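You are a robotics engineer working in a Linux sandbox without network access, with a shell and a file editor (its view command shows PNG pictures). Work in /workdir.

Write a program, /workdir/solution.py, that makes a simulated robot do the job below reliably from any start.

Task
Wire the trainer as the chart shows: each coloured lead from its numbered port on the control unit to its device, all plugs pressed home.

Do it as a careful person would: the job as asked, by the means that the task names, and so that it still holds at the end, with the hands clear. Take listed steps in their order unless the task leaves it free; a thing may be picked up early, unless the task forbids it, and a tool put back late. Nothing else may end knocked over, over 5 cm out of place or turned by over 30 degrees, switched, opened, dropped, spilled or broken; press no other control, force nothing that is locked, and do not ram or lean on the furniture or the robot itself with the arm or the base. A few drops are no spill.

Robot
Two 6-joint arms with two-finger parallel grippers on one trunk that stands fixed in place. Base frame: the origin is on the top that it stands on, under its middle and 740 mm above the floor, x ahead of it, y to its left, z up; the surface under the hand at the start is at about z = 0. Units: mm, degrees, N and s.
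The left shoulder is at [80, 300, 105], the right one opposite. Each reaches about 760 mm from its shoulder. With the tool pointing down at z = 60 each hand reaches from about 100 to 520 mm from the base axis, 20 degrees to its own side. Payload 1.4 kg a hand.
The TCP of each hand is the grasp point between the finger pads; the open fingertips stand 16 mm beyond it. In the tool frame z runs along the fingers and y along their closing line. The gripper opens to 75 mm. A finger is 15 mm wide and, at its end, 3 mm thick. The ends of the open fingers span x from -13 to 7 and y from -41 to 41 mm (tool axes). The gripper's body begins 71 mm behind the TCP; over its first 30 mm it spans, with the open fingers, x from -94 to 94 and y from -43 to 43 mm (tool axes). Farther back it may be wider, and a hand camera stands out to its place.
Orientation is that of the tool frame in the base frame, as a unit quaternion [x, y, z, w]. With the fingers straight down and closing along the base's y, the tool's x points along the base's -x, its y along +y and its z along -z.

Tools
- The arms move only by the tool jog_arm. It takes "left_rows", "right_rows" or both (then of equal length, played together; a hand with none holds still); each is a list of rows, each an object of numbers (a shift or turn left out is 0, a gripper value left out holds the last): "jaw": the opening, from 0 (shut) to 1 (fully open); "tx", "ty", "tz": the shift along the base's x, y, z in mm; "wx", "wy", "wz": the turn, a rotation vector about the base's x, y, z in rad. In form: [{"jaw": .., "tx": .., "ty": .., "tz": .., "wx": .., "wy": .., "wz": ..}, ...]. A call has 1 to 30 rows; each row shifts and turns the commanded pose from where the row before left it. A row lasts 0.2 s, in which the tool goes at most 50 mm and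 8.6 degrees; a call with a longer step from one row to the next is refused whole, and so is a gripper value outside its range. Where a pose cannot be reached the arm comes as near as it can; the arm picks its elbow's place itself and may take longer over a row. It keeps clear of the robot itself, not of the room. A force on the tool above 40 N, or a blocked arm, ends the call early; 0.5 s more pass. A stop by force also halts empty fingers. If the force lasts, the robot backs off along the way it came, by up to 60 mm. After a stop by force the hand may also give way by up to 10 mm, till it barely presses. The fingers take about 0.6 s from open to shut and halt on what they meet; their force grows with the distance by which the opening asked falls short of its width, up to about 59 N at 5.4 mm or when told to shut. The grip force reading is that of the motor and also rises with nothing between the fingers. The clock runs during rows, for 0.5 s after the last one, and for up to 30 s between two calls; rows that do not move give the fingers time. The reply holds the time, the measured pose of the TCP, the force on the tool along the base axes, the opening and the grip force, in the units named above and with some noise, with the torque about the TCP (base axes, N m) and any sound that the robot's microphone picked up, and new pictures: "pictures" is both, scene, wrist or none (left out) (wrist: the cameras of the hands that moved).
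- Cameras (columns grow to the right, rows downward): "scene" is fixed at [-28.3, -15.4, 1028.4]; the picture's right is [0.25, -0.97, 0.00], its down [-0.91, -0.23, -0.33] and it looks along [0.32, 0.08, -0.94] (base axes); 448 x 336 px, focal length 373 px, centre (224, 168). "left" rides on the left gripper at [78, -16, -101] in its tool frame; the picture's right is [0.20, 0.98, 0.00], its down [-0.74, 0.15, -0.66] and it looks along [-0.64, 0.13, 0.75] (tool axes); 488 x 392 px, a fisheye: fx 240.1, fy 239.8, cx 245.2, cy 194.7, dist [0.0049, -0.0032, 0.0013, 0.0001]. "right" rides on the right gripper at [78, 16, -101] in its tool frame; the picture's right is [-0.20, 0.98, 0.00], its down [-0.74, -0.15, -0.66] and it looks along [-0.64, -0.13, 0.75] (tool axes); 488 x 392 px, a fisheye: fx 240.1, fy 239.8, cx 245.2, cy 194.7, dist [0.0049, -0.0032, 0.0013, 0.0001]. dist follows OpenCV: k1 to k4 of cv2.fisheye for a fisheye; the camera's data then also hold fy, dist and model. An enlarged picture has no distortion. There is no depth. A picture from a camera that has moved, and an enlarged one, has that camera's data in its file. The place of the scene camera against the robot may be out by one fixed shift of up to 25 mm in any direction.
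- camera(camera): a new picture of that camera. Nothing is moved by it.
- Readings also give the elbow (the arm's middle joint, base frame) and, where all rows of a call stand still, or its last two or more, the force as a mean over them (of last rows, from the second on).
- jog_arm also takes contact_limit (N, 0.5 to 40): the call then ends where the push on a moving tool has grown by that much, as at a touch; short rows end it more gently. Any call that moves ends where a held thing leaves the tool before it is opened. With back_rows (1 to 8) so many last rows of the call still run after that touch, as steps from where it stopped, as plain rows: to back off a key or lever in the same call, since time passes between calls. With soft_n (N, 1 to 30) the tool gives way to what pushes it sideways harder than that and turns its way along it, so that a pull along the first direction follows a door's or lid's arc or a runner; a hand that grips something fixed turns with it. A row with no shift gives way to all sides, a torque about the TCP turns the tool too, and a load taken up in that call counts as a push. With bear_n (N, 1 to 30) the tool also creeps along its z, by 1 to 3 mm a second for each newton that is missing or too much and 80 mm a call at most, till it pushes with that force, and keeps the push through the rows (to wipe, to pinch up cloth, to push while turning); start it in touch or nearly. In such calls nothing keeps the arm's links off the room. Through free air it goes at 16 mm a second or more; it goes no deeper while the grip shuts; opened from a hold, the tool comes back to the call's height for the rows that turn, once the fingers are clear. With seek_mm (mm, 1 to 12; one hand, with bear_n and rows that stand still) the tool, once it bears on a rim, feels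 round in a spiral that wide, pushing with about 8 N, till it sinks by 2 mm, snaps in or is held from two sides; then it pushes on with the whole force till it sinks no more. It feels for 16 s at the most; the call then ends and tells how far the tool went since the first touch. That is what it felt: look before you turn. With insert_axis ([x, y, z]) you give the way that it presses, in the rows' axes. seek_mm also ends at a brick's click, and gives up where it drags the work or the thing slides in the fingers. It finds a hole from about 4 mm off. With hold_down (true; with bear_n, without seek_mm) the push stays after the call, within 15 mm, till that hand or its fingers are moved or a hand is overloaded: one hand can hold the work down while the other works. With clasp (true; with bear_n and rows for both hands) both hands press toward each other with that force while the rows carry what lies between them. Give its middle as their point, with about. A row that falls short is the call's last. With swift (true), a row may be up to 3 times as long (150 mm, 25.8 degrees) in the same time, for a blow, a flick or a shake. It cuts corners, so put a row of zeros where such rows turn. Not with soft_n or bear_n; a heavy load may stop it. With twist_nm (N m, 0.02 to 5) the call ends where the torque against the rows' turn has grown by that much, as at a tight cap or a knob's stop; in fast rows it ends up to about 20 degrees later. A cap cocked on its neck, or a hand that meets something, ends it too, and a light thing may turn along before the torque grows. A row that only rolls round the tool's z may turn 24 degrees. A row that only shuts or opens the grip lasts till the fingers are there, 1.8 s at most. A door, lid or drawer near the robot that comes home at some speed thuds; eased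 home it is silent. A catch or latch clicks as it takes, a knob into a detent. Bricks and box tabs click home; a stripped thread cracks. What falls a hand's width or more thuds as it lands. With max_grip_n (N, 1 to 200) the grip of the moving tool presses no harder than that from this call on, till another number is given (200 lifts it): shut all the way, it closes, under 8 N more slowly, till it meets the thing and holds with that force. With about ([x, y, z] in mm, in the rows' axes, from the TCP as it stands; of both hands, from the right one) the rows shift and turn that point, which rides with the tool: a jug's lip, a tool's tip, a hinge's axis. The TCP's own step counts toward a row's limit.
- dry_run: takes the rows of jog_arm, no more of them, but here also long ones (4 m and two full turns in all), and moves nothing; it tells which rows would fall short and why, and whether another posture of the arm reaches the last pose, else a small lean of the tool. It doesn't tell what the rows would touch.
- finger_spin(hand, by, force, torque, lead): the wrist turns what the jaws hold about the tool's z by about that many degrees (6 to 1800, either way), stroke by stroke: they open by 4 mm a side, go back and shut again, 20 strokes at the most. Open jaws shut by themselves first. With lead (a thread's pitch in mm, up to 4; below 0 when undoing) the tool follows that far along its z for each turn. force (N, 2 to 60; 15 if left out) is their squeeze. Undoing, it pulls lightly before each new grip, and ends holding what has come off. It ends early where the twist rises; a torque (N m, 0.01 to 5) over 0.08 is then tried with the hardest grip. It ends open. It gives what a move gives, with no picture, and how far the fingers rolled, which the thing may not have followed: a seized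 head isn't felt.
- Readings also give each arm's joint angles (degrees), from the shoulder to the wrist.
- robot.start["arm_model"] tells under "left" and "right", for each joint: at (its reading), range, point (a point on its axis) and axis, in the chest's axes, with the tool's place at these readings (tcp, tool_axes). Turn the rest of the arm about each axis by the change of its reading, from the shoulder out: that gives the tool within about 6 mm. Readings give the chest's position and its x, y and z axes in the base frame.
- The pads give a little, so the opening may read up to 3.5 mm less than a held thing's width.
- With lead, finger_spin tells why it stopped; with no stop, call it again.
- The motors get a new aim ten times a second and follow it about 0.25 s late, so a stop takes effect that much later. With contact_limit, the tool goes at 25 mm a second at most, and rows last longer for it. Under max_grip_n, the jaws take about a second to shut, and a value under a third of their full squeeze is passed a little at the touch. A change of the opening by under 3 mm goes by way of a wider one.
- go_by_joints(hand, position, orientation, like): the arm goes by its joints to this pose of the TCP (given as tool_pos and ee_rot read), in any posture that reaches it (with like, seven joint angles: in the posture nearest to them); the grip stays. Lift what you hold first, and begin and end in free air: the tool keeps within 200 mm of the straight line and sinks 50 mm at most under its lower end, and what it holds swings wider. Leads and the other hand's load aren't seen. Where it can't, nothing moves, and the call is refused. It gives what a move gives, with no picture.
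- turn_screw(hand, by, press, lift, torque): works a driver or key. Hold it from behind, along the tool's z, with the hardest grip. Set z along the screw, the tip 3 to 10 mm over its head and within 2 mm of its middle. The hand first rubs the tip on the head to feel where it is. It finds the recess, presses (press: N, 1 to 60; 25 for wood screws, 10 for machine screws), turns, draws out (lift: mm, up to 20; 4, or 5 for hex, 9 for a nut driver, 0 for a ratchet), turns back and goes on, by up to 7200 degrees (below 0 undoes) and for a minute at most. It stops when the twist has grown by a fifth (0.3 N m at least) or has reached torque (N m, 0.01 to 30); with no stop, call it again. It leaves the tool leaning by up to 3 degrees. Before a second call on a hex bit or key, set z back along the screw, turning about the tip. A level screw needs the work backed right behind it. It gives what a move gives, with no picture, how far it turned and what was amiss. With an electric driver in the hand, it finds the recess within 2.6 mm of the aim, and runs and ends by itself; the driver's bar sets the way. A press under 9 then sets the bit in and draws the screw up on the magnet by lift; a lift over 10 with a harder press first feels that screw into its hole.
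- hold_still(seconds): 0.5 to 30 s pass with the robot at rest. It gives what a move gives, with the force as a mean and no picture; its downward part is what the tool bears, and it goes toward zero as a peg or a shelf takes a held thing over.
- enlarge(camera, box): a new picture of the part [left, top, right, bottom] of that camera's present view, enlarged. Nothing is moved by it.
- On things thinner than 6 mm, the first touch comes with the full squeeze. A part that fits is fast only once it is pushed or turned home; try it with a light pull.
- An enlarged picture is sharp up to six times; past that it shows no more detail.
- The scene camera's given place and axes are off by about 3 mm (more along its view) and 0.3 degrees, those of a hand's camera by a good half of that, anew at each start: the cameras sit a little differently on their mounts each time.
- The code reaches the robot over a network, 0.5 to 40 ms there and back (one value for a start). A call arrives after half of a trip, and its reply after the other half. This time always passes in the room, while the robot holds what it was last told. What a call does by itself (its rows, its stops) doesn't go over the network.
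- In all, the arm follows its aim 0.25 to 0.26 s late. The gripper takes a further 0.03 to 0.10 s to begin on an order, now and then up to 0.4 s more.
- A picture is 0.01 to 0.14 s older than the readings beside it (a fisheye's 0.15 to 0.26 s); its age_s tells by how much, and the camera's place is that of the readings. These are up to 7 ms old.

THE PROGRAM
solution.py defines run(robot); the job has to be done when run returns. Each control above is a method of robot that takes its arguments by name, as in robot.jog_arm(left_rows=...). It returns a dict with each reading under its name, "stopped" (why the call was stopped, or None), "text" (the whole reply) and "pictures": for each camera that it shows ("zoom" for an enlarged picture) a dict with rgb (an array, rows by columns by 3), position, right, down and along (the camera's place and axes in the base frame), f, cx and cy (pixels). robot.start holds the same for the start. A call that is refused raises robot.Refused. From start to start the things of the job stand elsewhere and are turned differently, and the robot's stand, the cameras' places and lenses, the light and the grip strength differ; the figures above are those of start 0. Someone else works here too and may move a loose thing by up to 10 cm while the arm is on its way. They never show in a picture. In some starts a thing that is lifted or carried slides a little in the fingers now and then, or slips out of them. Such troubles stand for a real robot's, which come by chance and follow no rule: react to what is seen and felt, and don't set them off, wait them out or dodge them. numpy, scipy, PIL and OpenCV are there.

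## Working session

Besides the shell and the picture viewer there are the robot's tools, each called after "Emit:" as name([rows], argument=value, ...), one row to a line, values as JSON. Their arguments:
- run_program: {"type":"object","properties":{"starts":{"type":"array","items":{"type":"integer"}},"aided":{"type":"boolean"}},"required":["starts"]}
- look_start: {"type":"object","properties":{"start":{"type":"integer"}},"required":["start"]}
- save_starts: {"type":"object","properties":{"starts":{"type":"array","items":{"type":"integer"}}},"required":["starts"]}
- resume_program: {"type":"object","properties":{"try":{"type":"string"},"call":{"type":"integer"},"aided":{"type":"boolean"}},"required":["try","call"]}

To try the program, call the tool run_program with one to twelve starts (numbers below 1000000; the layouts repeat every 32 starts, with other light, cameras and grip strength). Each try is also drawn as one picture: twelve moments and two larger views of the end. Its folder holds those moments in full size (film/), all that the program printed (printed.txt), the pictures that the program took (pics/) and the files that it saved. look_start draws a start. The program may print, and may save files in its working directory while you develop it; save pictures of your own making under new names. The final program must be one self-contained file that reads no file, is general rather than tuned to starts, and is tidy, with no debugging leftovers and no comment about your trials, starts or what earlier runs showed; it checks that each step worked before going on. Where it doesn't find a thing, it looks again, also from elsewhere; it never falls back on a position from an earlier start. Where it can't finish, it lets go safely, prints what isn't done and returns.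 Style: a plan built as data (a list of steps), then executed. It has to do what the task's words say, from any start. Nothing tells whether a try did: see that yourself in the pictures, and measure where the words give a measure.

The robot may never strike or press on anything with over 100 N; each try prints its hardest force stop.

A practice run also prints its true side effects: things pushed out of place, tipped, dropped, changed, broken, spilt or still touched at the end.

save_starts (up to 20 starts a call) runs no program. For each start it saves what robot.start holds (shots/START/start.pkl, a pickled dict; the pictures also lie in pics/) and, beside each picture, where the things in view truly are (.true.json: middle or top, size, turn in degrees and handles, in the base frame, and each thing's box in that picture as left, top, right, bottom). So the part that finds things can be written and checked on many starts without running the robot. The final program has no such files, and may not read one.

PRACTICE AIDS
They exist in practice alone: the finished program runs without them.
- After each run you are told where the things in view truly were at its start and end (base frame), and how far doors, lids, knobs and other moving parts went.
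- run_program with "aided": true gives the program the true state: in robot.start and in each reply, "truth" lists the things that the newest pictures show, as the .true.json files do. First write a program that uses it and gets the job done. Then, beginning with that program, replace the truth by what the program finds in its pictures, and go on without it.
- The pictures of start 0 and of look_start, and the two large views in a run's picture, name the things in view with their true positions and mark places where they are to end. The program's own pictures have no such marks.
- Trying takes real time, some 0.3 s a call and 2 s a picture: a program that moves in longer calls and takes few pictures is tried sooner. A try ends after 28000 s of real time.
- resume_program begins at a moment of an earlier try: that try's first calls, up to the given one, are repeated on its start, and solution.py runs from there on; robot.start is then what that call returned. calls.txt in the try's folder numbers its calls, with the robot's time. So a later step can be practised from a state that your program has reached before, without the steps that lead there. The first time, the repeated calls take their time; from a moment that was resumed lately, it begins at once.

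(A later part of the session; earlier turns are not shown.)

View /workdir/view/a.png

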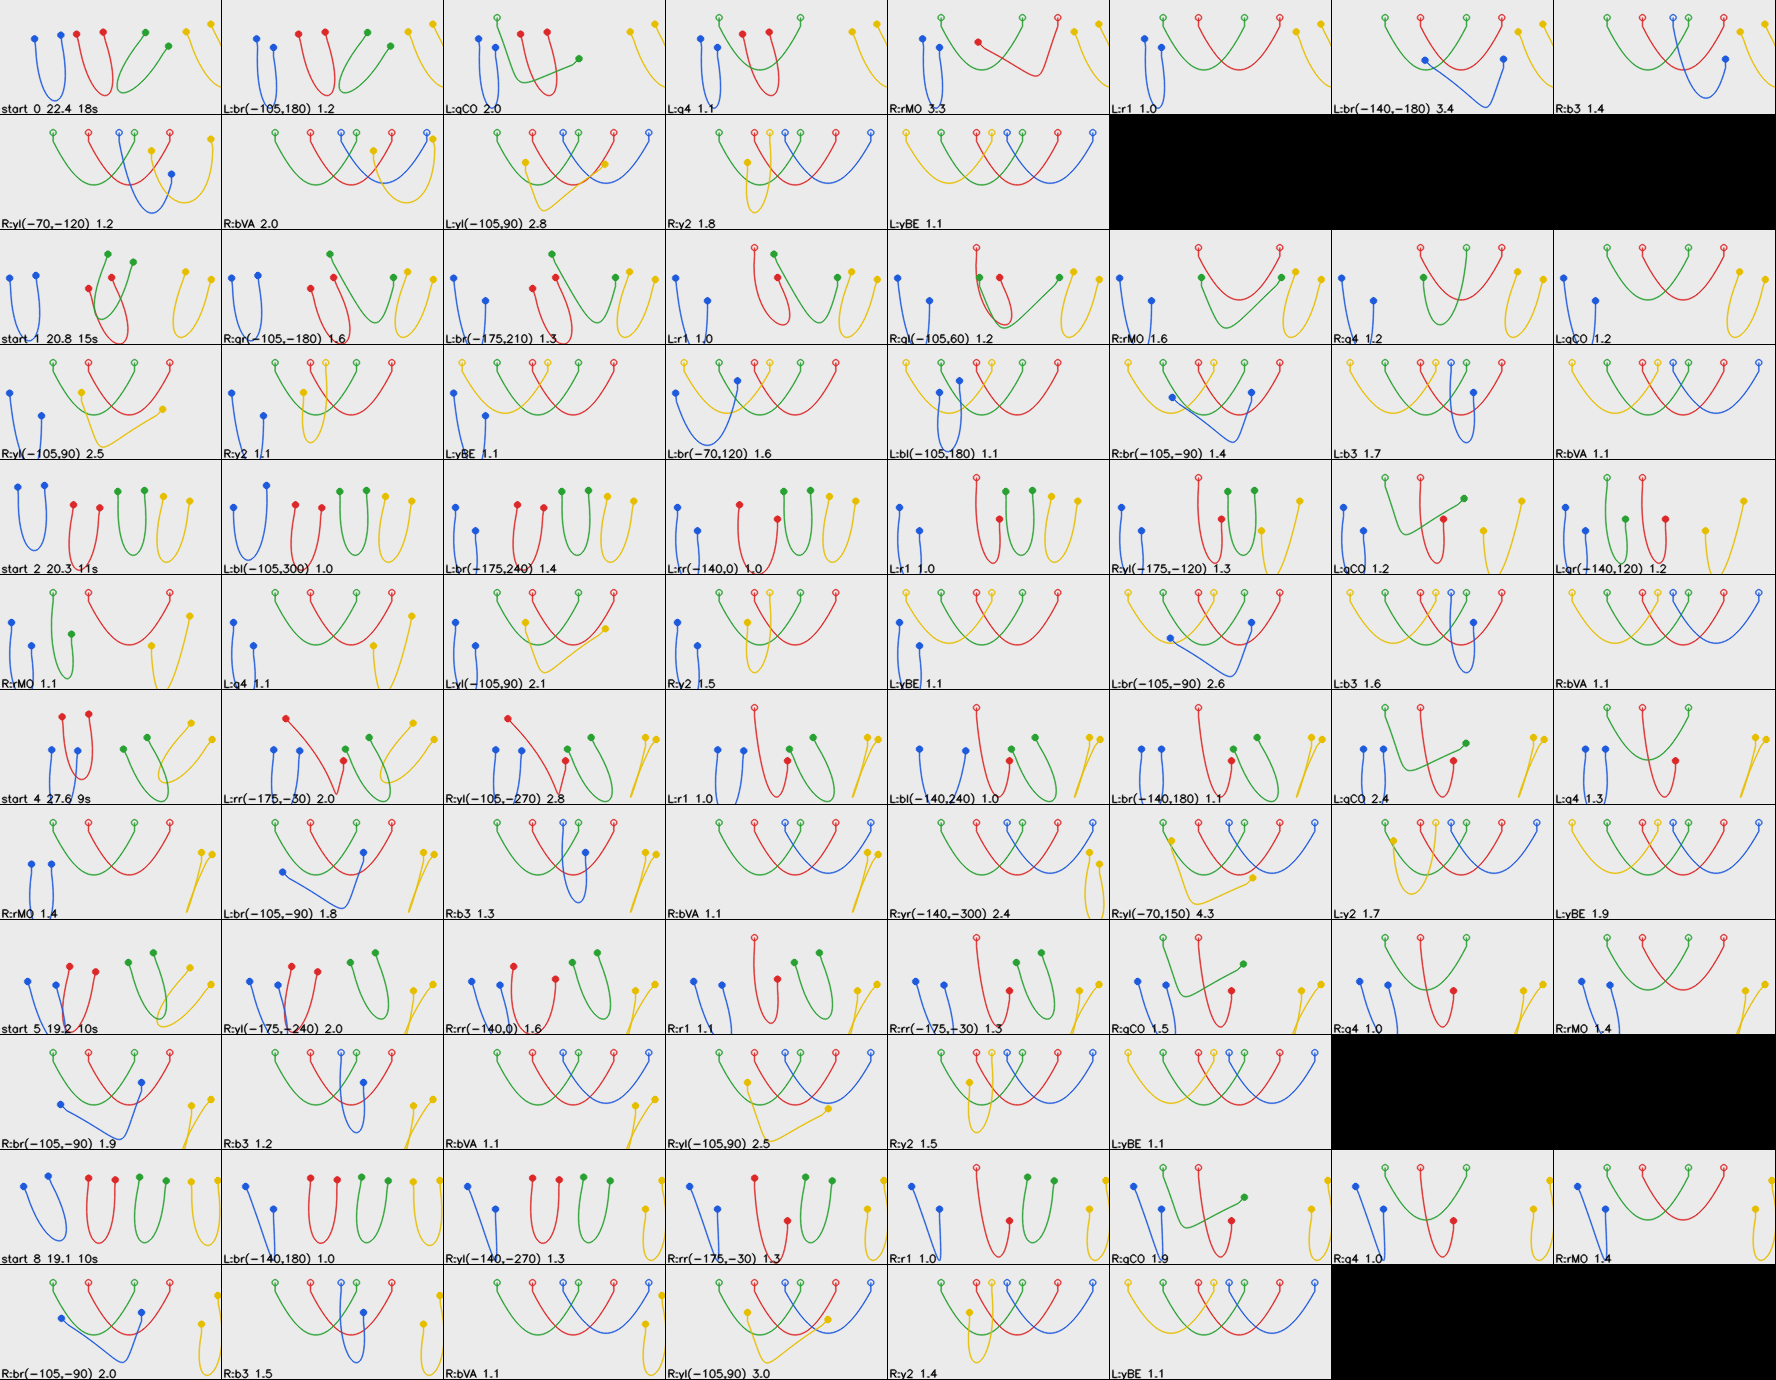

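```bash
cd /workdir; wc -l src/*.py; cat src/a_base.py src/c_arm.py
```

```text
  152 src/a_base.py
  124 src/b_face.py
  122 src/c_arm.py
  144 src/d_plug.py
  146 src/e_hand.py
  286 src/f_work.py
  268 src/g_plan.py
  227 src/h_run.py
 1469 total
"""Wires the trainer as its chart shows.

The hands' readings are degrees and millimetres off, so each hand measures its true pose with its own
camera against the trainer's front face. Unless said otherwise, poses are 4 x 4 matrices in the trainer
frame: origin on the table under the middle of the four ports, x into the face, y to the left, z up.
"""
import collections
import functools
import itertools

import cv2
import numpy as np
from scipy.spatial.distance import cdist
from scipy.spatial.transform import Rotation
from scipy.special import expit

CHART = [("red", "1", "MOTOR"), ("yellow", "2", "BEAM"), ("blue", "3", "VALVE"), ("green", "4", "COLOUR")]
SOCKET_Y = {"BEAM": 280.0, "COLOUR": 175.0, "1": 69.0, "2": 23.0, "3": -23.0, "4": -69.0,
            "MOTOR": -175.0, "VALVE": -280.0}
SOCKET_Z = 34.0
HOLE_R, RING_INNER_R, RING_OUTER_R = 3.25, 5.9, 10.4


# ---------------------------------------------------------------- geometry

def frame(rotation=np.eye(3), origin=(0, 0, 0)):
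    result = np.eye(4)
    result[:3, :3], result[:3, 3] = rotation, origin
    return result


def turn(vector):
    return cv2.Rodrigues(np.asarray(vector, float))[0]


def turn_vector(rotation):
    return Rotation.from_matrix(rotation).as_rotvec()


def placed(x=0.0, y=0.0, z=0.0, yaw=0.0, pitch=0.0, roll=0.0):
    return frame(Rotation.from_euler("ZYX", [yaw, pitch, roll], degrees=True).as_matrix(), (x, y, z))


def inverse(pose):
    return frame(pose[:3, :3].T, -pose[:3, :3].T @ pose[:3, 3])


def carry(pose, points):
    return np.asarray(points, float) @ pose[:3, :3].T + pose[:3, 3]


def shifted(pose, step):
    """The pose moved by step[:3] and turned about its own origin by step[3:]."""
    step = np.r_[step, np.zeros(6 - len(step))]
    return frame(turn(step[3:]) @ pose[:3, :3], pose[:3, 3] + step[:3])


def step_between(a, b):
    return np.r_[b[:3, 3] - a[:3, 3], turn_vector(b[:3, :3] @ a[:3, :3].T)]


def yaw_of(pose):
    return np.degrees(np.arctan2(pose[1, 0], pose[0, 0]))


def wrapped(degrees):
    return (degrees + 180) % 360 - 180


def unit(vectors):
    return vectors / (np.linalg.norm(vectors, axis=-1, keepdims=True) + 1e-12)


# ---------------------------------------------------------------- pictures

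class Picture:
    """One picture with its lens. Points are given in the camera's frame."""

    def __init__(self, data, balance=None):
        rgb = np.asarray(data["rgb"], np.float32)
        if balance is None:
            lit = rgb[(rgb.min(2) > 50) & (rgb.max(2) < 245)]
            balance = 1 / np.median(lit / lit.mean(1, keepdims=True), axis=0) if len(lit) else np.ones(3, np.float32)
        self.balance, self.rgb = balance, rgb * balance
        self.grey = cv2.GaussianBlur(0.7 * self.rgb.mean(2) + 0.3 * self.rgb.min(2), (0, 0), 0.6)
        self.size = np.array(self.rgb.shape[1::-1])
        self.focal = np.array([data["f"], data.get("fy", data["f"])])
        self.centre = np.array([data["cx"], data["cy"]])
        self.dist = data["dist"] if data.get("model") == "fisheye" else None
        axes = Rotation.from_matrix(np.array([data["right"], data["down"], data["along"]]).T)
        self.reading = frame(axes.as_matrix(), data["position"])

    def project(self, points):
        if self.dist is None:
            scale = 1 / np.maximum(points[..., 2], 1.0)
        else:
            radius = np.hypot(points[..., 0], points[..., 1]) + 1e-9
            angle = np.arctan2(radius, points[..., 2])
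            scale = angle * np.polyval(np.r_[self.dist[::-1], 1.0], angle ** 2) / radius
        return points[..., :2] * scale[..., None] * self.focal + self.centre

    def shows(self, pixels, margin=2):
        inside = ((pixels > margin) & (pixels < self.size - margin)).all(-1)
        if self.dist is not None:
            inside &= np.linalg.norm((pixels - self.centre) / self.focal, axis=-1) < 1.03
        return inside

    @staticmethod
    def sample(image, pixels, interpolation=cv2.INTER_LINEAR):
        grid = np.clip(pixels - 0.5, -9, 4000).astype(np.float32)
        return cv2.remap(image, grid[..., 0], grid[..., 1], interpolation, borderMode=cv2.BORDER_REPLICATE)


def find_edges(picture, image, points, normals, tangents, reach, least):
    """Looks up to `reach` mm across model edges for the steepest rise of a grey image along the normals,
    or for the steepest change of a coloured one.

    Returns the pixels found, the edges' normals in the picture, pixels per mm and which were found.
    """
    pixels = picture.project(points)
    along = picture.project(points + 0.05 * tangents) - pixels
    across = unit(np.c_[-along[:, 1], along[:, 0]])
    scale = ((picture.project(points + 0.05 * normals) - pixels) * across).sum(1) / 0.05
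    across *= np.sign(scale)[:, None]
    scale = np.abs(scale) + 1e-6
    spacing = np.maximum(reach * scale, 1.5) / 10
    line = pixels[:, None] + across[:, None] * (spacing[:, None] * np.arange(-12, 13))[..., None]
    profile = picture.sample(image, line, cv2.INTER_CUBIC)
    if profile.ndim == 3:
        profile = (profile * unit(profile[:, -4:].mean(1) - profile[:, :4].mean(1))[:, None]).sum(2)
    rise = (profile[:, 2:] - profile[:, :-2]) / (2 * spacing[:, None])
    rows, peak = np.arange(len(points)), rise[:, 1:-1].argmax(1) + 1
    before, top, after = rise[rows, peak - 1], rise[rows, peak], rise[rows, peak + 1]
    found = (top > least) & (top >= before) & (top >= after) & picture.shows(line).all(1)
    offset = peak - 11 + np.clip((before - after) / (2 * (before - 2 * top + after) - 1e-9), -1, 1)
    return pixels + across * (offset * spacing)[:, None], across, scale, found


def robust_fit(misfit, covariance, start=None, worth=1.0, rounds=4):
    """Gauss-Newton with a prior round zero. Misfits are in units of their noise, and outliers fade.

    Returns the best step, the misfits that are left, and the step's covariance.
    """
    root = np.linalg.cholesky(covariance)
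    x = np.zeros(len(root)) if start is None else np.linalg.solve(root, start)
    for _ in range(rounds):
        now = misfit(root @ x)
        slope = np.stack([(misfit(root @ (x + d)) - now) / 1e-3 for d in np.eye(len(x)) * 1e-3], 1)
        weighted = worth * slope.T / (1 + (now / 2) ** 2) ** 2
        normal = weighted @ slope + np.eye(len(x))
        x = x - np.linalg.solve(normal, weighted @ now + x)
    return root @ x, misfit(root @ x), root @ np.linalg.inv(normal) @ root.T


# ---------------------------------------------------------------- the arms

JOINTS = [0, 1, 3, 4, 5, 6]
DEAD_BAND = np.radians([0.45, 1.15, 1.0, 0.8, 0.8, 0.7])
PLAY = np.radians([0.18, 0.1, 0.1, 0.09, 0.1, 0.06])
STIFFNESS = 1000 * np.array([80, 80, 80, 10, 10, 10.0])
FULL_OPENING = 75.0
FOOT_X, FOOT_TOP, FOOT_RADIUS = 28.0, 63.0, 109.0
ROW_KEYS = ("tx", "ty", "tz", "wx", "wy", "wz")


def tool_pose(x, y, z, yaw, tilt):
    """Fingers down, closing across the heading `yaw`, and swung ahead by `tilt`."""
    return placed(x, y, z, yaw, 180 - tilt)


class Arm:
    """Kinematics and motion of one arm. Poses are in the base frame, as the motors read them."""

    def __init__(self, robot, side):
        self.robot, self.side, self.sign = robot, side, 1 if side == "left" else -1
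        model, chest = robot.start["arm_model"][side], np.array(robot.start["chest position"])
        self.zero = np.radians(model["at"])[JOINTS]
        self.limits = np.radians(model["range"])[JOINTS]
        self.pivots = np.array(model["point"])[JOINTS] + chest
        self.axes = unit(np.array(model["axis"])[JOINTS])
        self.home = frame(Rotation.from_matrix(np.array(model["tool_axes"]).T).as_matrix(), model["tcp"] + chest)
        self.mount = inverse(self.home) @ Picture(robot.start["pictures"][side]).reading
        self.joints, self.heard_pop, self.astray = self.zero, False, False
        self.note(robot.start)
        self.aim = self.motors
        self.lead = np.array([-DEAD_BAND, DEAD_BAND])

    def forward(self, joints):
        """The tool's pose and its Jacobian."""
        link, pivots, axes = np.eye(4), [], []
        for pivot, axis, angle in zip(self.pivots, self.axes, joints - self.zero):
            pivots.append(carry(link, pivot))
            axes.append(link[:3, :3] @ axis)
            rotation = turn(axis * angle)
            link = link @ frame(rotation, pivot - rotation @ pivot)
        pose = link @ self.home
        return pose, np.r_[np.cross(axes, pose[:3, 3] - pivots).T, np.transpose(axes)]

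    def solve(self, pose, joints=None):
        """Joint angles for a pose of the tool, and by how many mm they miss it."""
        joints = np.array(self.zero if joints is None else joints)
        weights = np.array([1, 1, 1, 200, 200, 200.0])
        for _ in range(40):
            reached, slope = self.forward(joints)
            miss, slope = step_between(reached, pose) * weights, slope * weights[:, None]
            if np.linalg.norm(miss) < 1e-3:
                break
            change = np.linalg.solve(slope.T @ slope + 20 * np.eye(6), slope.T @ miss)
            joints = np.clip(joints + change * min(1, 0.4 / (abs(change).max() + 1e-9)), *self.limits.T)
        return joints, np.linalg.norm(miss)

    def note(self, reply):
        pose = frame(Rotation.from_quat(reply[self.side + "_ee_rot"]).as_matrix(), reply[self.side + "_tool_pos"])
        self.motors = self.solve(pose, np.radians(reply[self.side + "_joint angles"])[JOINTS])[0]
        self.joints = np.clip(self.joints, self.motors - PLAY, self.motors + PLAY)
        self.opening = reply[self.side + "_grip_width"]
        self.heard_pop |= "pop" in str(reply.get("heard"))
        self.reply = reply

    def off_foot(self, pose, margin=0):
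        """The shift that keeps the back of the hand's camera off the arm's own foot."""
        back = carry(pose, (114, -21 * self.sign, -94))
        away = back - (FOOT_X, self.pivots[0, 1], min(back[2], FOOT_TOP))
        return unit(away) * max(FOOT_RADIUS + margin - np.linalg.norm(away), 0)

    def play(self, rows, **options):
        """Plays rows. After one that falls short the aim is only roughly known, which `astray` tells."""
        for first in range(0, len(rows), 30):
            self.note(self.robot.jog_arm(**{self.side + "_rows": rows[first:first + 30]}, **options))
            short = "out of reach" in self.reply["text"]
            if self.reply["stopped"] or short:
                self.aim, self.astray = self.motors, short
                return False
        return True

    def glide(self, aims, stride=25.0, rest=2, opening=None):
        """Moves the aim in straight lines through the poses of these joint angles, `stride` mm a row."""
        def divided(poses, length):
            for start, end in itertools.pairwise(poses):
                step = step_between(start, end)
                count = int(max(np.linalg.norm(step[:3]), 240 * np.linalg.norm(step[3:])) / length) + 1
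                yield from (shifted(start, step * part / count) for part in range(1, count + 1))
        now, *goals = [self.forward(aim)[0] for aim in [self.aim, *aims]]
        clear = [shifted(pose, self.off_foot(pose)) for pose in divided([now] + goals, stride)]
        poses = [now, *divided([now] + clear, 35.5)]
        rows = [dict(zip(ROW_KEYS, step_between(a, b).tolist())) for a, b in itertools.pairwise(poses)]
        if opening is not None:
            rows[0]["jaw"] = opening / FULL_OPENING
        self.aim = self.solve(poses[-1], aims[-1])[0] if self.off_foot(goals[-1]).any() else aims[-1]
        return self.play(rows + [{"tx": 0.0}] * rest)

    def swing(self, joints):
        """Goes to these joint angles through free air, by the robot's own way where the straight one fails."""
        if not self.glide([joints], 35.0) or self.astray:
            pose = self.forward(joints)[0]
            self.note(self.robot.go_by_joints(hand=self.side, position=pose[:3, 3].tolist(),
                                              orientation=Rotation.from_matrix(pose[:3, :3]).as_quat().tolist(),
                                              like=np.degrees(np.insert(joints, 2, 0)).tolist()))
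            self.aim, self.astray = self.motors if self.reply["stopped"] else joints, False

    def led(self, joints, since):
        """The aim that brings the joints from `since` to these angles against their friction."""
        share = np.clip((joints - since) / np.radians(0.4) + 0.5, 0, 1)
        return joints + self.lead[0] + share * (self.lead[1] - self.lead[0])

    def steer(self, joints, stride=25.0, opening=None):
        """One move to these joint angles. Learns from it by how much the aim has to lead each joint."""
        before = self.joints
        if not self.glide([self.led(joints, before)], stride, 2, opening):
            return False
        lag = np.clip(self.aim - self.joints, -2.5 * DEAD_BAND, 2.5 * DEAD_BAND)
        for way, sign in enumerate((-1, 1)):
            self.lead[way] += 0.35 * (lag - self.lead[way]) * (sign * (self.joints - before) > np.radians(0.7))
        return True
```

```bash
cd /workdir; cat src/h_run.py; cat tools/dev.py; cat tools/build.py
```

```text
# ---------------------------------------------------------------- the job

# Poses of the left tool in the base frame: x, y, z, heading and tilt.
REST, PARK = (255, 290, 220, -25, 19), (230, 420, 250, 20, 32)
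VIEWPOINTS = [(270, 150, 215, 0, 20), REST, (230, 150, 170, 0, 3), (290, 400, 180, 20, 8), (210, 230, 140, -50, -5)]
TABLE_VIEWS = [(235, 300, 150, 0, -4), (235, 200, 150, 0, -4), (230, 390, 150, 30, -4)]
TABLE_GRID = np.stack(np.meshgrid(np.arange(-400, -10, 2.0), np.arange(-470, 470, 2.0), [2.0]), -1)[:, :, 0]
MOST_PLANS = 40


class Bench:
    """What is known of the leads, and the steps that change it."""

    def __init__(self, robot):
        self.depths, self.plugs, self.layout = {}, {}, None
        self.hands = [Worker(robot, side, self.depths) for side in ("left", "right")]
        self.levels = np.zeros(len(CHART))
        self.setbacks, self.detours = collections.Counter(), collections.Counter()

    def find_trainer(self):
        for hand in self.hands:
            for viewpoint in TABLE_VIEWS:
                hand.view_from(viewpoint)
                if hand.centre_camera():
                    break
            for viewpoint in VIEWPOINTS:
                hand.view_from(viewpoint)
                if hand.find_trainer():
                    break
            else:
                raise Trouble(f"the {hand.side} camera does not find the trainer")
            hand.view_from(REST)

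    def unplugged(self, colour):
        return [end for end, (its, socket) in enumerate(ENDS) if its == colour and socket not in self.depths]

    def sight_plugs(self, hands, colour, found):
        """Adds the loose plugs of one colour that these hands see to `found`, each with how well it is seen."""
        sightings = [(rating - apart(pose, hand.camera()) / 2500, pose, hand) for hand in hands for rating, pose
                     in lying_plugs(hand.pictures[0], hand.camera(), colour, span=(260, 520)) if pose[0, 3] < -14]
        known = [self.plugs[end] for end in self.unplugged(colour) if end in self.plugs]
        for rating, pose, hand in sorted(sightings, key=lambda sighting: -sighting[0]):
            if rating < 0.3 or sum(share > 0.8 for _, share in found) >= len(self.unplugged(colour)):
                break
            if any(apart(pose, other) < 14 and share > 0.8 for other, share in found):
                continue
            same = [old for old in known if apart(old, pose) < 4 and abs(old[:3, 0] @ pose[:3, 0]) > 0.96]
            pose, share = (same[0], 0.85) if same and rating > 0.65 else hand.make_out(hand.close_up(pose), colour, pose)
            twins = [other for other in found if apart(pose, other[0]) < 14]
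            if share > max([0.45] + [its for _, its in twins]) and pose[0, 3] < -12 and pose[2, 3] < 27:
                found[:] = [other for other in found if apart(pose, other[0]) >= 14] + [(pose, share)]

    def sight_cables(self, hands):
        """The points of the table that each lead covers, as the nearest camera sees them."""
        nearest, tints = np.full(TABLE_GRID.shape[:2], np.inf), np.zeros((len(CHART),) + TABLE_GRID.shape[:2])
        for hand in hands:
            picture, points = hand.pictures[0], carry(inverse(hand.camera()), TABLE_GRID)
            pixels, distance = picture.project(points), np.linalg.norm(points, axis=2)
            better = picture.shows(pixels) & (picture.sample(hand.hidden(), pixels) == 0) & (distance < nearest)
            nearest[better] = distance[better]
            tints[:, better] = [picture.sample(likeness(picture, colour), pixels)[better] for colour, *_ in CHART]
        cells = [np.unique(np.round(TABLE_GRID[tint > 0.4, :2] / 5), axis=0) * 5 for tint in tints]
        return [np.c_[points, np.full(len(points), SEEN_BLUR)] for points in cells]

    def survey(self):
        """Finds the loose plugs and the cables, from more viewpoints while a plug is missing."""
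        found, cables = {colour: [] for colour in HUES}, []
        for viewpoint in [REST] + [other for other in VIEWPOINTS if other != REST]:
            missing = [colour for colour in HUES if sum(share > 0.65 for _, share in found[colour]) < len(self.unplugged(colour))]
            if not missing:
                break
            for hand in self.hands:
                hand.view_from(viewpoint)
            hands = [hand for hand in self.hands if hand.look()]
            cables = cables or hands and self.sight_cables(hands)
            for colour in missing:
                self.sight_plugs(hands, colour, found[colour])
        self.rest()
        before, self.plugs = self.plugs, {}
        for colour in HUES:
            ends = self.unplugged(colour)
            poses = [pose for pose, _ in sorted(found[colour], key=lambda entry: -entry[1])[:len(ends)]]
            self.plugs.update(zip(ends, sorted(poses, key=lambda pose: -pose[1, 3])))
        for end, side, along in list(self.setbacks):
            if end not in self.plugs or end not in before or apart(before[end], self.plugs[end]) > 30:
                del self.setbacks[end, side, along]
        places, cables = HOME_PLACES.copy(), cables or [np.zeros((0, 3))] * len(CHART)
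        for end, pose in self.plugs.items():
            places[end] = *pose[:2, 3], yaw_of(pose)
        for end, (_, socket) in enumerate(ENDS):
            if socket in self.depths:
                overhang = [(x, SOCKET_Y[socket] + y, SEEN_BLUR) for x in range(-70, 0, 15) for y in (-12, 12)]
                cables[end // 2] = np.vstack([cables[end // 2], overhang])
        self.layout = Layout(places, np.isin(np.arange(len(ENDS)), list(self.plugs)), cables, self.levels)

    def rest(self):
        for hand in self.hands:
            hand.view_from(REST)

    def make_room(self, hand):
        for other in self.hands:
            if other is not hand:
                other.view_from(PARK)

    def nearest_hand(self, y):
        return min(self.hands, key=lambda hand: abs(carry(hand.trainer, (0, y, 0))[1] - hand.pivots[0, 1]))

    def inspect(self):
        """Measures from above how deep each plug sits that was plugged in, and forgets those that have come out."""
        seen = dict.fromkeys(self.depths, -np.inf)
        for aside, y in itertools.product((0, 30), (228, 0, -228)):
            group = [(colour, socket) for colour, socket in ENDS
                     if abs(SOCKET_Y[socket] - y) < 100 and seen.get(socket, HOME_DEPTH) < SEATED_DEPTH]
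            if group:
                hand = self.nearest_hand(y)
                self.make_room(hand)
                hand.go(tool_pose(-35 - aside, y + aside, 140, 0, 10), stride=35.0)
                hand.look()
                seen.update({socket: max(seen[socket], hand.depth_in(socket, colour)) for colour, socket in group})
        self.depths.clear()
        self.depths.update({socket: depth for socket, depth in seen.items() if depth > -5})
        for hand in self.hands:
            hand.heard_pop = False
        self.rest()

    def make_plan(self):
        pressing = [Step("press home", self.nearest_hand(SOCKET_Y[socket]), end, WORK_HOLD, HOME_PLACES[end], self.layout)
                    for end, (_, socket) in enumerate(ENDS) if self.depths.get(socket, HOME_DEPTH) < SEATED_DEPTH]
        return pressing + Planner(self.hands, self.layout, self.setbacks, self.detours).plan()

    def press_again(self, step):
        hand, socket = step.hand, ENDS[step.end][1]
        plug = in_socket(socket, self.depths[socket])
        hand.move(raised(plug @ grip(step.hold), HOVER), stride=35.0)
        hand.look()
        hand.grasp(plug, step.hold)
        try:
            hand.see_held()
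            hand.press_home(socket)
        finally:
            if hand.held is not None:
                hand.let_go()
        self.depths[socket] = HOME_DEPTH

    def move_plug(self, step):
        hand, (colour, socket) = step.hand, ENDS[step.end]
        plug, in_the_way = hand.get_over(colour, self.plugs[step.end], step.hold)
        if in_the_way and self.setbacks[step.end, hand.side, step.hold.along] < 4:
            for other in self.hands:
                self.setbacks[step.end, other.side, step.hold.along] += 2
            raise Trouble(f"another lead lies in the way of the {colour} plug")
        hand.grasp(plug, step.hold)
        self.levels = on_top(self.levels, step.end)
        try:
            hand.lift()
            if step.action == "lay down":
                self.detours[step.end] += 1
                hand.lay(placed(*step.target[:2], BODY_HALF, step.target[2]))
            else:
                hand.start_pin(socket)
                hand.press_home(socket)
                self.depths[socket] = HOME_DEPTH
                self.detours.clear()
        except Trouble:
            if hand.held is not None:
                self.put_back(hand, plug)
            raise

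    @staticmethod
    def put_back(hand, plug):
        """Lays a held plug where it was taken from, and lets go whatever happens."""
        now = hand.tool() @ hand.held
        clear = shifted(now, [min(0, -60 - now[0, 3]), 0, 0])
        height = max(now[2, 3], min(CARRY_Z, apart(now, plug)))
        way = [clear, raised(clear, height - now[2, 3]), raised(plug @ placed(-25), height - plug[2, 3]), raised(plug, 20)]
        if hand.go(*[pose @ inverse(hand.held) for pose in way]):
            hand.go(raised(plug, 2) @ inverse(hand.held), stride=10.0)
        hand.let_go()

    def as_foreseen(self, done, coming):
        """Whether the table looks as the plan expected after one step, so that the coming one still suits it."""
        ahead = np.array([self.layout.places[coming.end], coming.target])[:1 + (coming.action == "lay down")]
        return ((self.layout.loose == done.outcome.loose).all() and coming.hold == WORK_HOLD
                and (abs(self.layout.places - done.outcome.places) < (20, 20, 20)).all()
                and coming.hand.can_take(*ahead[0].round()) and hindered(self.layout, coming.end, ahead).max() < 0.15)

    def execute(self, plan):
        """Carries out a plan's steps in turn, till one fails or the leads lie otherwise than it expected."""
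        actions = {"plug in": self.move_plug, "lay down": self.move_plug, "press home": self.press_again}
        for step, coming in itertools.zip_longest(plan, plan[1:]):
            self.make_room(step.hand)
            try:
                actions[step.action](step)
            except Trouble as trouble:
                print(f"Trying anew: {trouble}.")
                self.setbacks[step.end, step.hand.side, step.hold.along] += 1
                coming = None
            self.rest()
            if any(hand.heard_pop for hand in self.hands) or len(self.depths) == len(ENDS):
                self.inspect()
            self.survey()
            if coming is None or not self.as_foreseen(step, coming):
                return

    def undone(self):
        return [f"{colour} lead in socket {socket}" for colour, socket in ENDS if self.depths.get(socket, 0) < SEATED_DEPTH]


def run(robot):
    bench = Bench(robot)
    try:
        bench.find_trainer()
        bench.survey()
        for _ in range(MOST_PLANS):
            plan = bench.make_plan()
            if not plan:
                break
            bench.execute(plan)
    except (Trouble, robot.Refused) as trouble:
        print(f"Stopped: {trouble}")
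        for hand in bench.hands:
            if hand.held is not None:
                hand.let_go()
    bench.rest()
    print("Not done: " + ", ".join(bench.undone()) if bench.undone() else "All leads are wired as the chart shows.")

# ---- development wrapper
import pickle, time, traceback
np.set_printoptions(precision=1,suppress=True,linewidth=200)
DEG=np.array([1,1,1,57.3,57.3,57.3])
LOG=open('log.txt','w'); T0=time.time(); NPIC=[0]
def log(*a): print(*a,file=LOG,flush=True)
def ypr(W): return Rotation.from_matrix(W[:3,:3]).as_euler('ZYX',degrees=True)
def ps(W): return None if W is None else f"({W[0,3]:.1f},{W[1,3]:.1f},{W[2,3]:.1f}|{yaw_of(W):.0f}"+(f" p{ypr(W)[1]:.0f} r{ypr(W)[2]:.0f})" if 5<abs(ypr(W)[1:]).max()<120 else ")")
class Rec:
    def __init__(s,r): s.r=r; s.start=r.start; s.Refused=r.Refused; s.n=0; s.t=0; s.last=r.start
    def __getattr__(s,n):
        def f(**kw):
            r=getattr(s.r,n)(**kw); s.n+=1; s.t=r.get('time_s',s.t); NPIC[0]+=len(r.get('pictures') or {}); s.last=r
            if r.get('stopped'): log('   STOP',s.n,r['stopped'][:150])
            h=[l for l in r['text'].split('\n') if 'heard' in l]
            if h: log('   ',s.n,h)
            if 'out of reach' in r['text']: log('   SHORT',s.n,[l for l in r['text'].split('\n') if 'out of reach' in l][0][-110:],r['left_tool_pos'],r['right_tool_pos'])
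            return r
        return f
def scene(robot,trainer):
    p=Picture(robot.start['pictures']['scene'])
    px=p.project(carry(inverse(p.reading)@trainer,[[x,y,0] for x in (-330,40) for y in (-380,380)]))
    lo,hi=np.maximum(px.min(0),0),np.minimum(px.max(0),p.size)
    z=Picture(robot.enlarge(camera='scene',box=[int(lo[0]),int(lo[1]),int(hi[0]),int(hi[1])])['pictures']['zoom'])
    y,x=np.meshgrid(np.arange(420,-420,-1.5),np.arange(60,-380,-1.5))
    return z.sample(z.rgb,z.project(carry(inverse(z.reading)@trainer,np.stack([x,y,0*x],-1)))).clip(0,255).astype(np.uint8)[...,::-1].copy()
SHOTS=[]
def snap(robot,trainer,label):
    im=scene(robot,trainer); cv2.putText(im,label,(4,14),0,0.45,(0,0,255),1,cv2.LINE_AA); SHOTS.append(im)
    rows=SHOTS+[0*im]*(-len(SHOTS)%3)
    cv2.imwrite('steps.png',np.vstack([np.hstack(rows[k:k+3]) for k in range(0,len(rows),3)]))
_fp=fit_plug
def fit_plug(picture,expected,spread,held,*a,**k):
    r=_fp(picture,expected,spread,held,*a,**k); fit_plug.share=r[1]; return r
_ff=fit_face
def fit_face(*a,**k):
    r=_ff(*a,**k); fit_face.last=f'F{r[2]}/{r[3]:.2f}'; return r
def wrap(cls,name,after):
    f=getattr(cls,name)
    def g(self,*a,**k):
        r=f(self,*a,**k); after(self,r,*a,**k); return r
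    setattr(cls,name,g)
wrap(Worker,'see_held',lambda s,W:log('    held',s.robot.n,'tip',carry(W,TIP),'ypr',ypr(W),'in hand',s.held[:3,3],f'{ypr(placed(0,0,0,0,145)@s.held)[1]:.1f} sh {fit_plug.share:.2f} w {s.opening}',fit_face.last))
wrap(Worker,'make_out',lambda s,W,p,c,g:log('    out',s.robot.n,s.side[0],c,ps(g),'->',ps(W[0]),f'{W[1]:.2f}'))
wrap(Worker,'set_jaws',lambda s,r,o:s.trainer is None or log('    jaws',s.robot.n,o,s.opening,ps(s.tool())))
wrap(Worker,'depth_in',lambda s,r,so,c:log('    depth',s.robot.n,s.side[0],so,c,f'{r:.1f}',fit_face.last))
wrap(Worker,'others_in_the_way',lambda s,r,*a:r and log('    IN THE WAY',s.robot.n))
wrap(Hand,'look',lambda s,r,*a,**k:r or log('    LOOK FAILED',s.robot.n,s.side,fit_face.last,ps(s.tool())))
wrap(Hand,'centre_camera',lambda s,r:log('  centre',s.robot.n,s.side,r,s.mount[:3,3]))
wrap(Hand,'find_trainer',lambda s,r:log('  trainer',s.robot.n,s.side,r,ps(s.trainer),fit_face.last))
def show(p): return f"{p.hand.side[0].upper()}:{ENDS[p.end][0][0]}"+(ENDS[p.end][1][:2] if p.action!='lay down' else f"{'lr'[p.end%2]}({p.target[0]:.0f},{p.target[1]:.0f},{p.target[2]:.0f})")+('!' if p.action=='press home' else '')+('' if p.hold==WORK_HOLD else str(tuple(p.hold)))
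LAST=['start']
def _surveyed(b,r):
    h=b.hands[0]
    log('  survey',h.robot.n,' '.join(f"{ENDS[e][0][0]}{'lr'[e%2]}{ps(p)}" for e,p in b.plugs.items()),'| in',' '.join(f'{e}:{d:.1f}' for e,d in b.depths.items()))
    snap(h.robot,shifted(h.trainer,h.errors[:6]),f'{len(SHOTS)} {LAST[0]}')
wrap(Bench,'survey',_surveyed)
wrap(Bench,'make_plan',lambda b,r:log('PLAN',' '.join(map(show,r))))
def _logged(name):
    f=getattr(Bench,name)
    def g(b,step):
        r=step.hand.robot; LAST[0]=show(step); log('STEP',len(SHOTS),show(step),'call',r.n,'pic',NPIC[0],f't {r.t:.0f} real {time.time()-T0:.0f}')
        try: f(b,step)
        except Trouble as t: log('  TROUBLE',r.n,t); LAST[0]+=' FAIL'; raise
    setattr(Bench,name,g)
_logged('move_plug'); _logged('press_again')
_gr=Worker.grasp
def _grasp(s,plug,hold): log('    grasp',s.robot.n,'pic',NPIC[0],ps(plug@grip(hold))); _gr(s,plug,hold)
Worker.grasp=_grasp
_ex=Bench.execute
def _execute(b,plan):
    if len(SHOTS)>22: raise Trouble('dev limit')
    _ex(b,plan)
Bench.execute=_execute
_run=run
def run(robot):
    r=Rec(robot)
    try: _run(r)
    except Exception: log(traceback.format_exc()); print(traceback.format_exc()[-100:])
    log('END calls',r.n,'t',r.t,'pics',NPIC[0],f'real {time.time()-T0:.0f}'); print('steps',len(SHOTS)-1,'pics',NPIC[0])
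import glob,sys
src=''.join(open(f).read() for f in sorted(glob.glob('/workdir/src/*.py')))
open('/workdir/tools/core.py','w').write(src)
if len(sys.argv)>1: open('/workdir/solution.py','w').write(src+(open(sys.argv[1]).read() if sys.argv[1]!='final' else ''))
```

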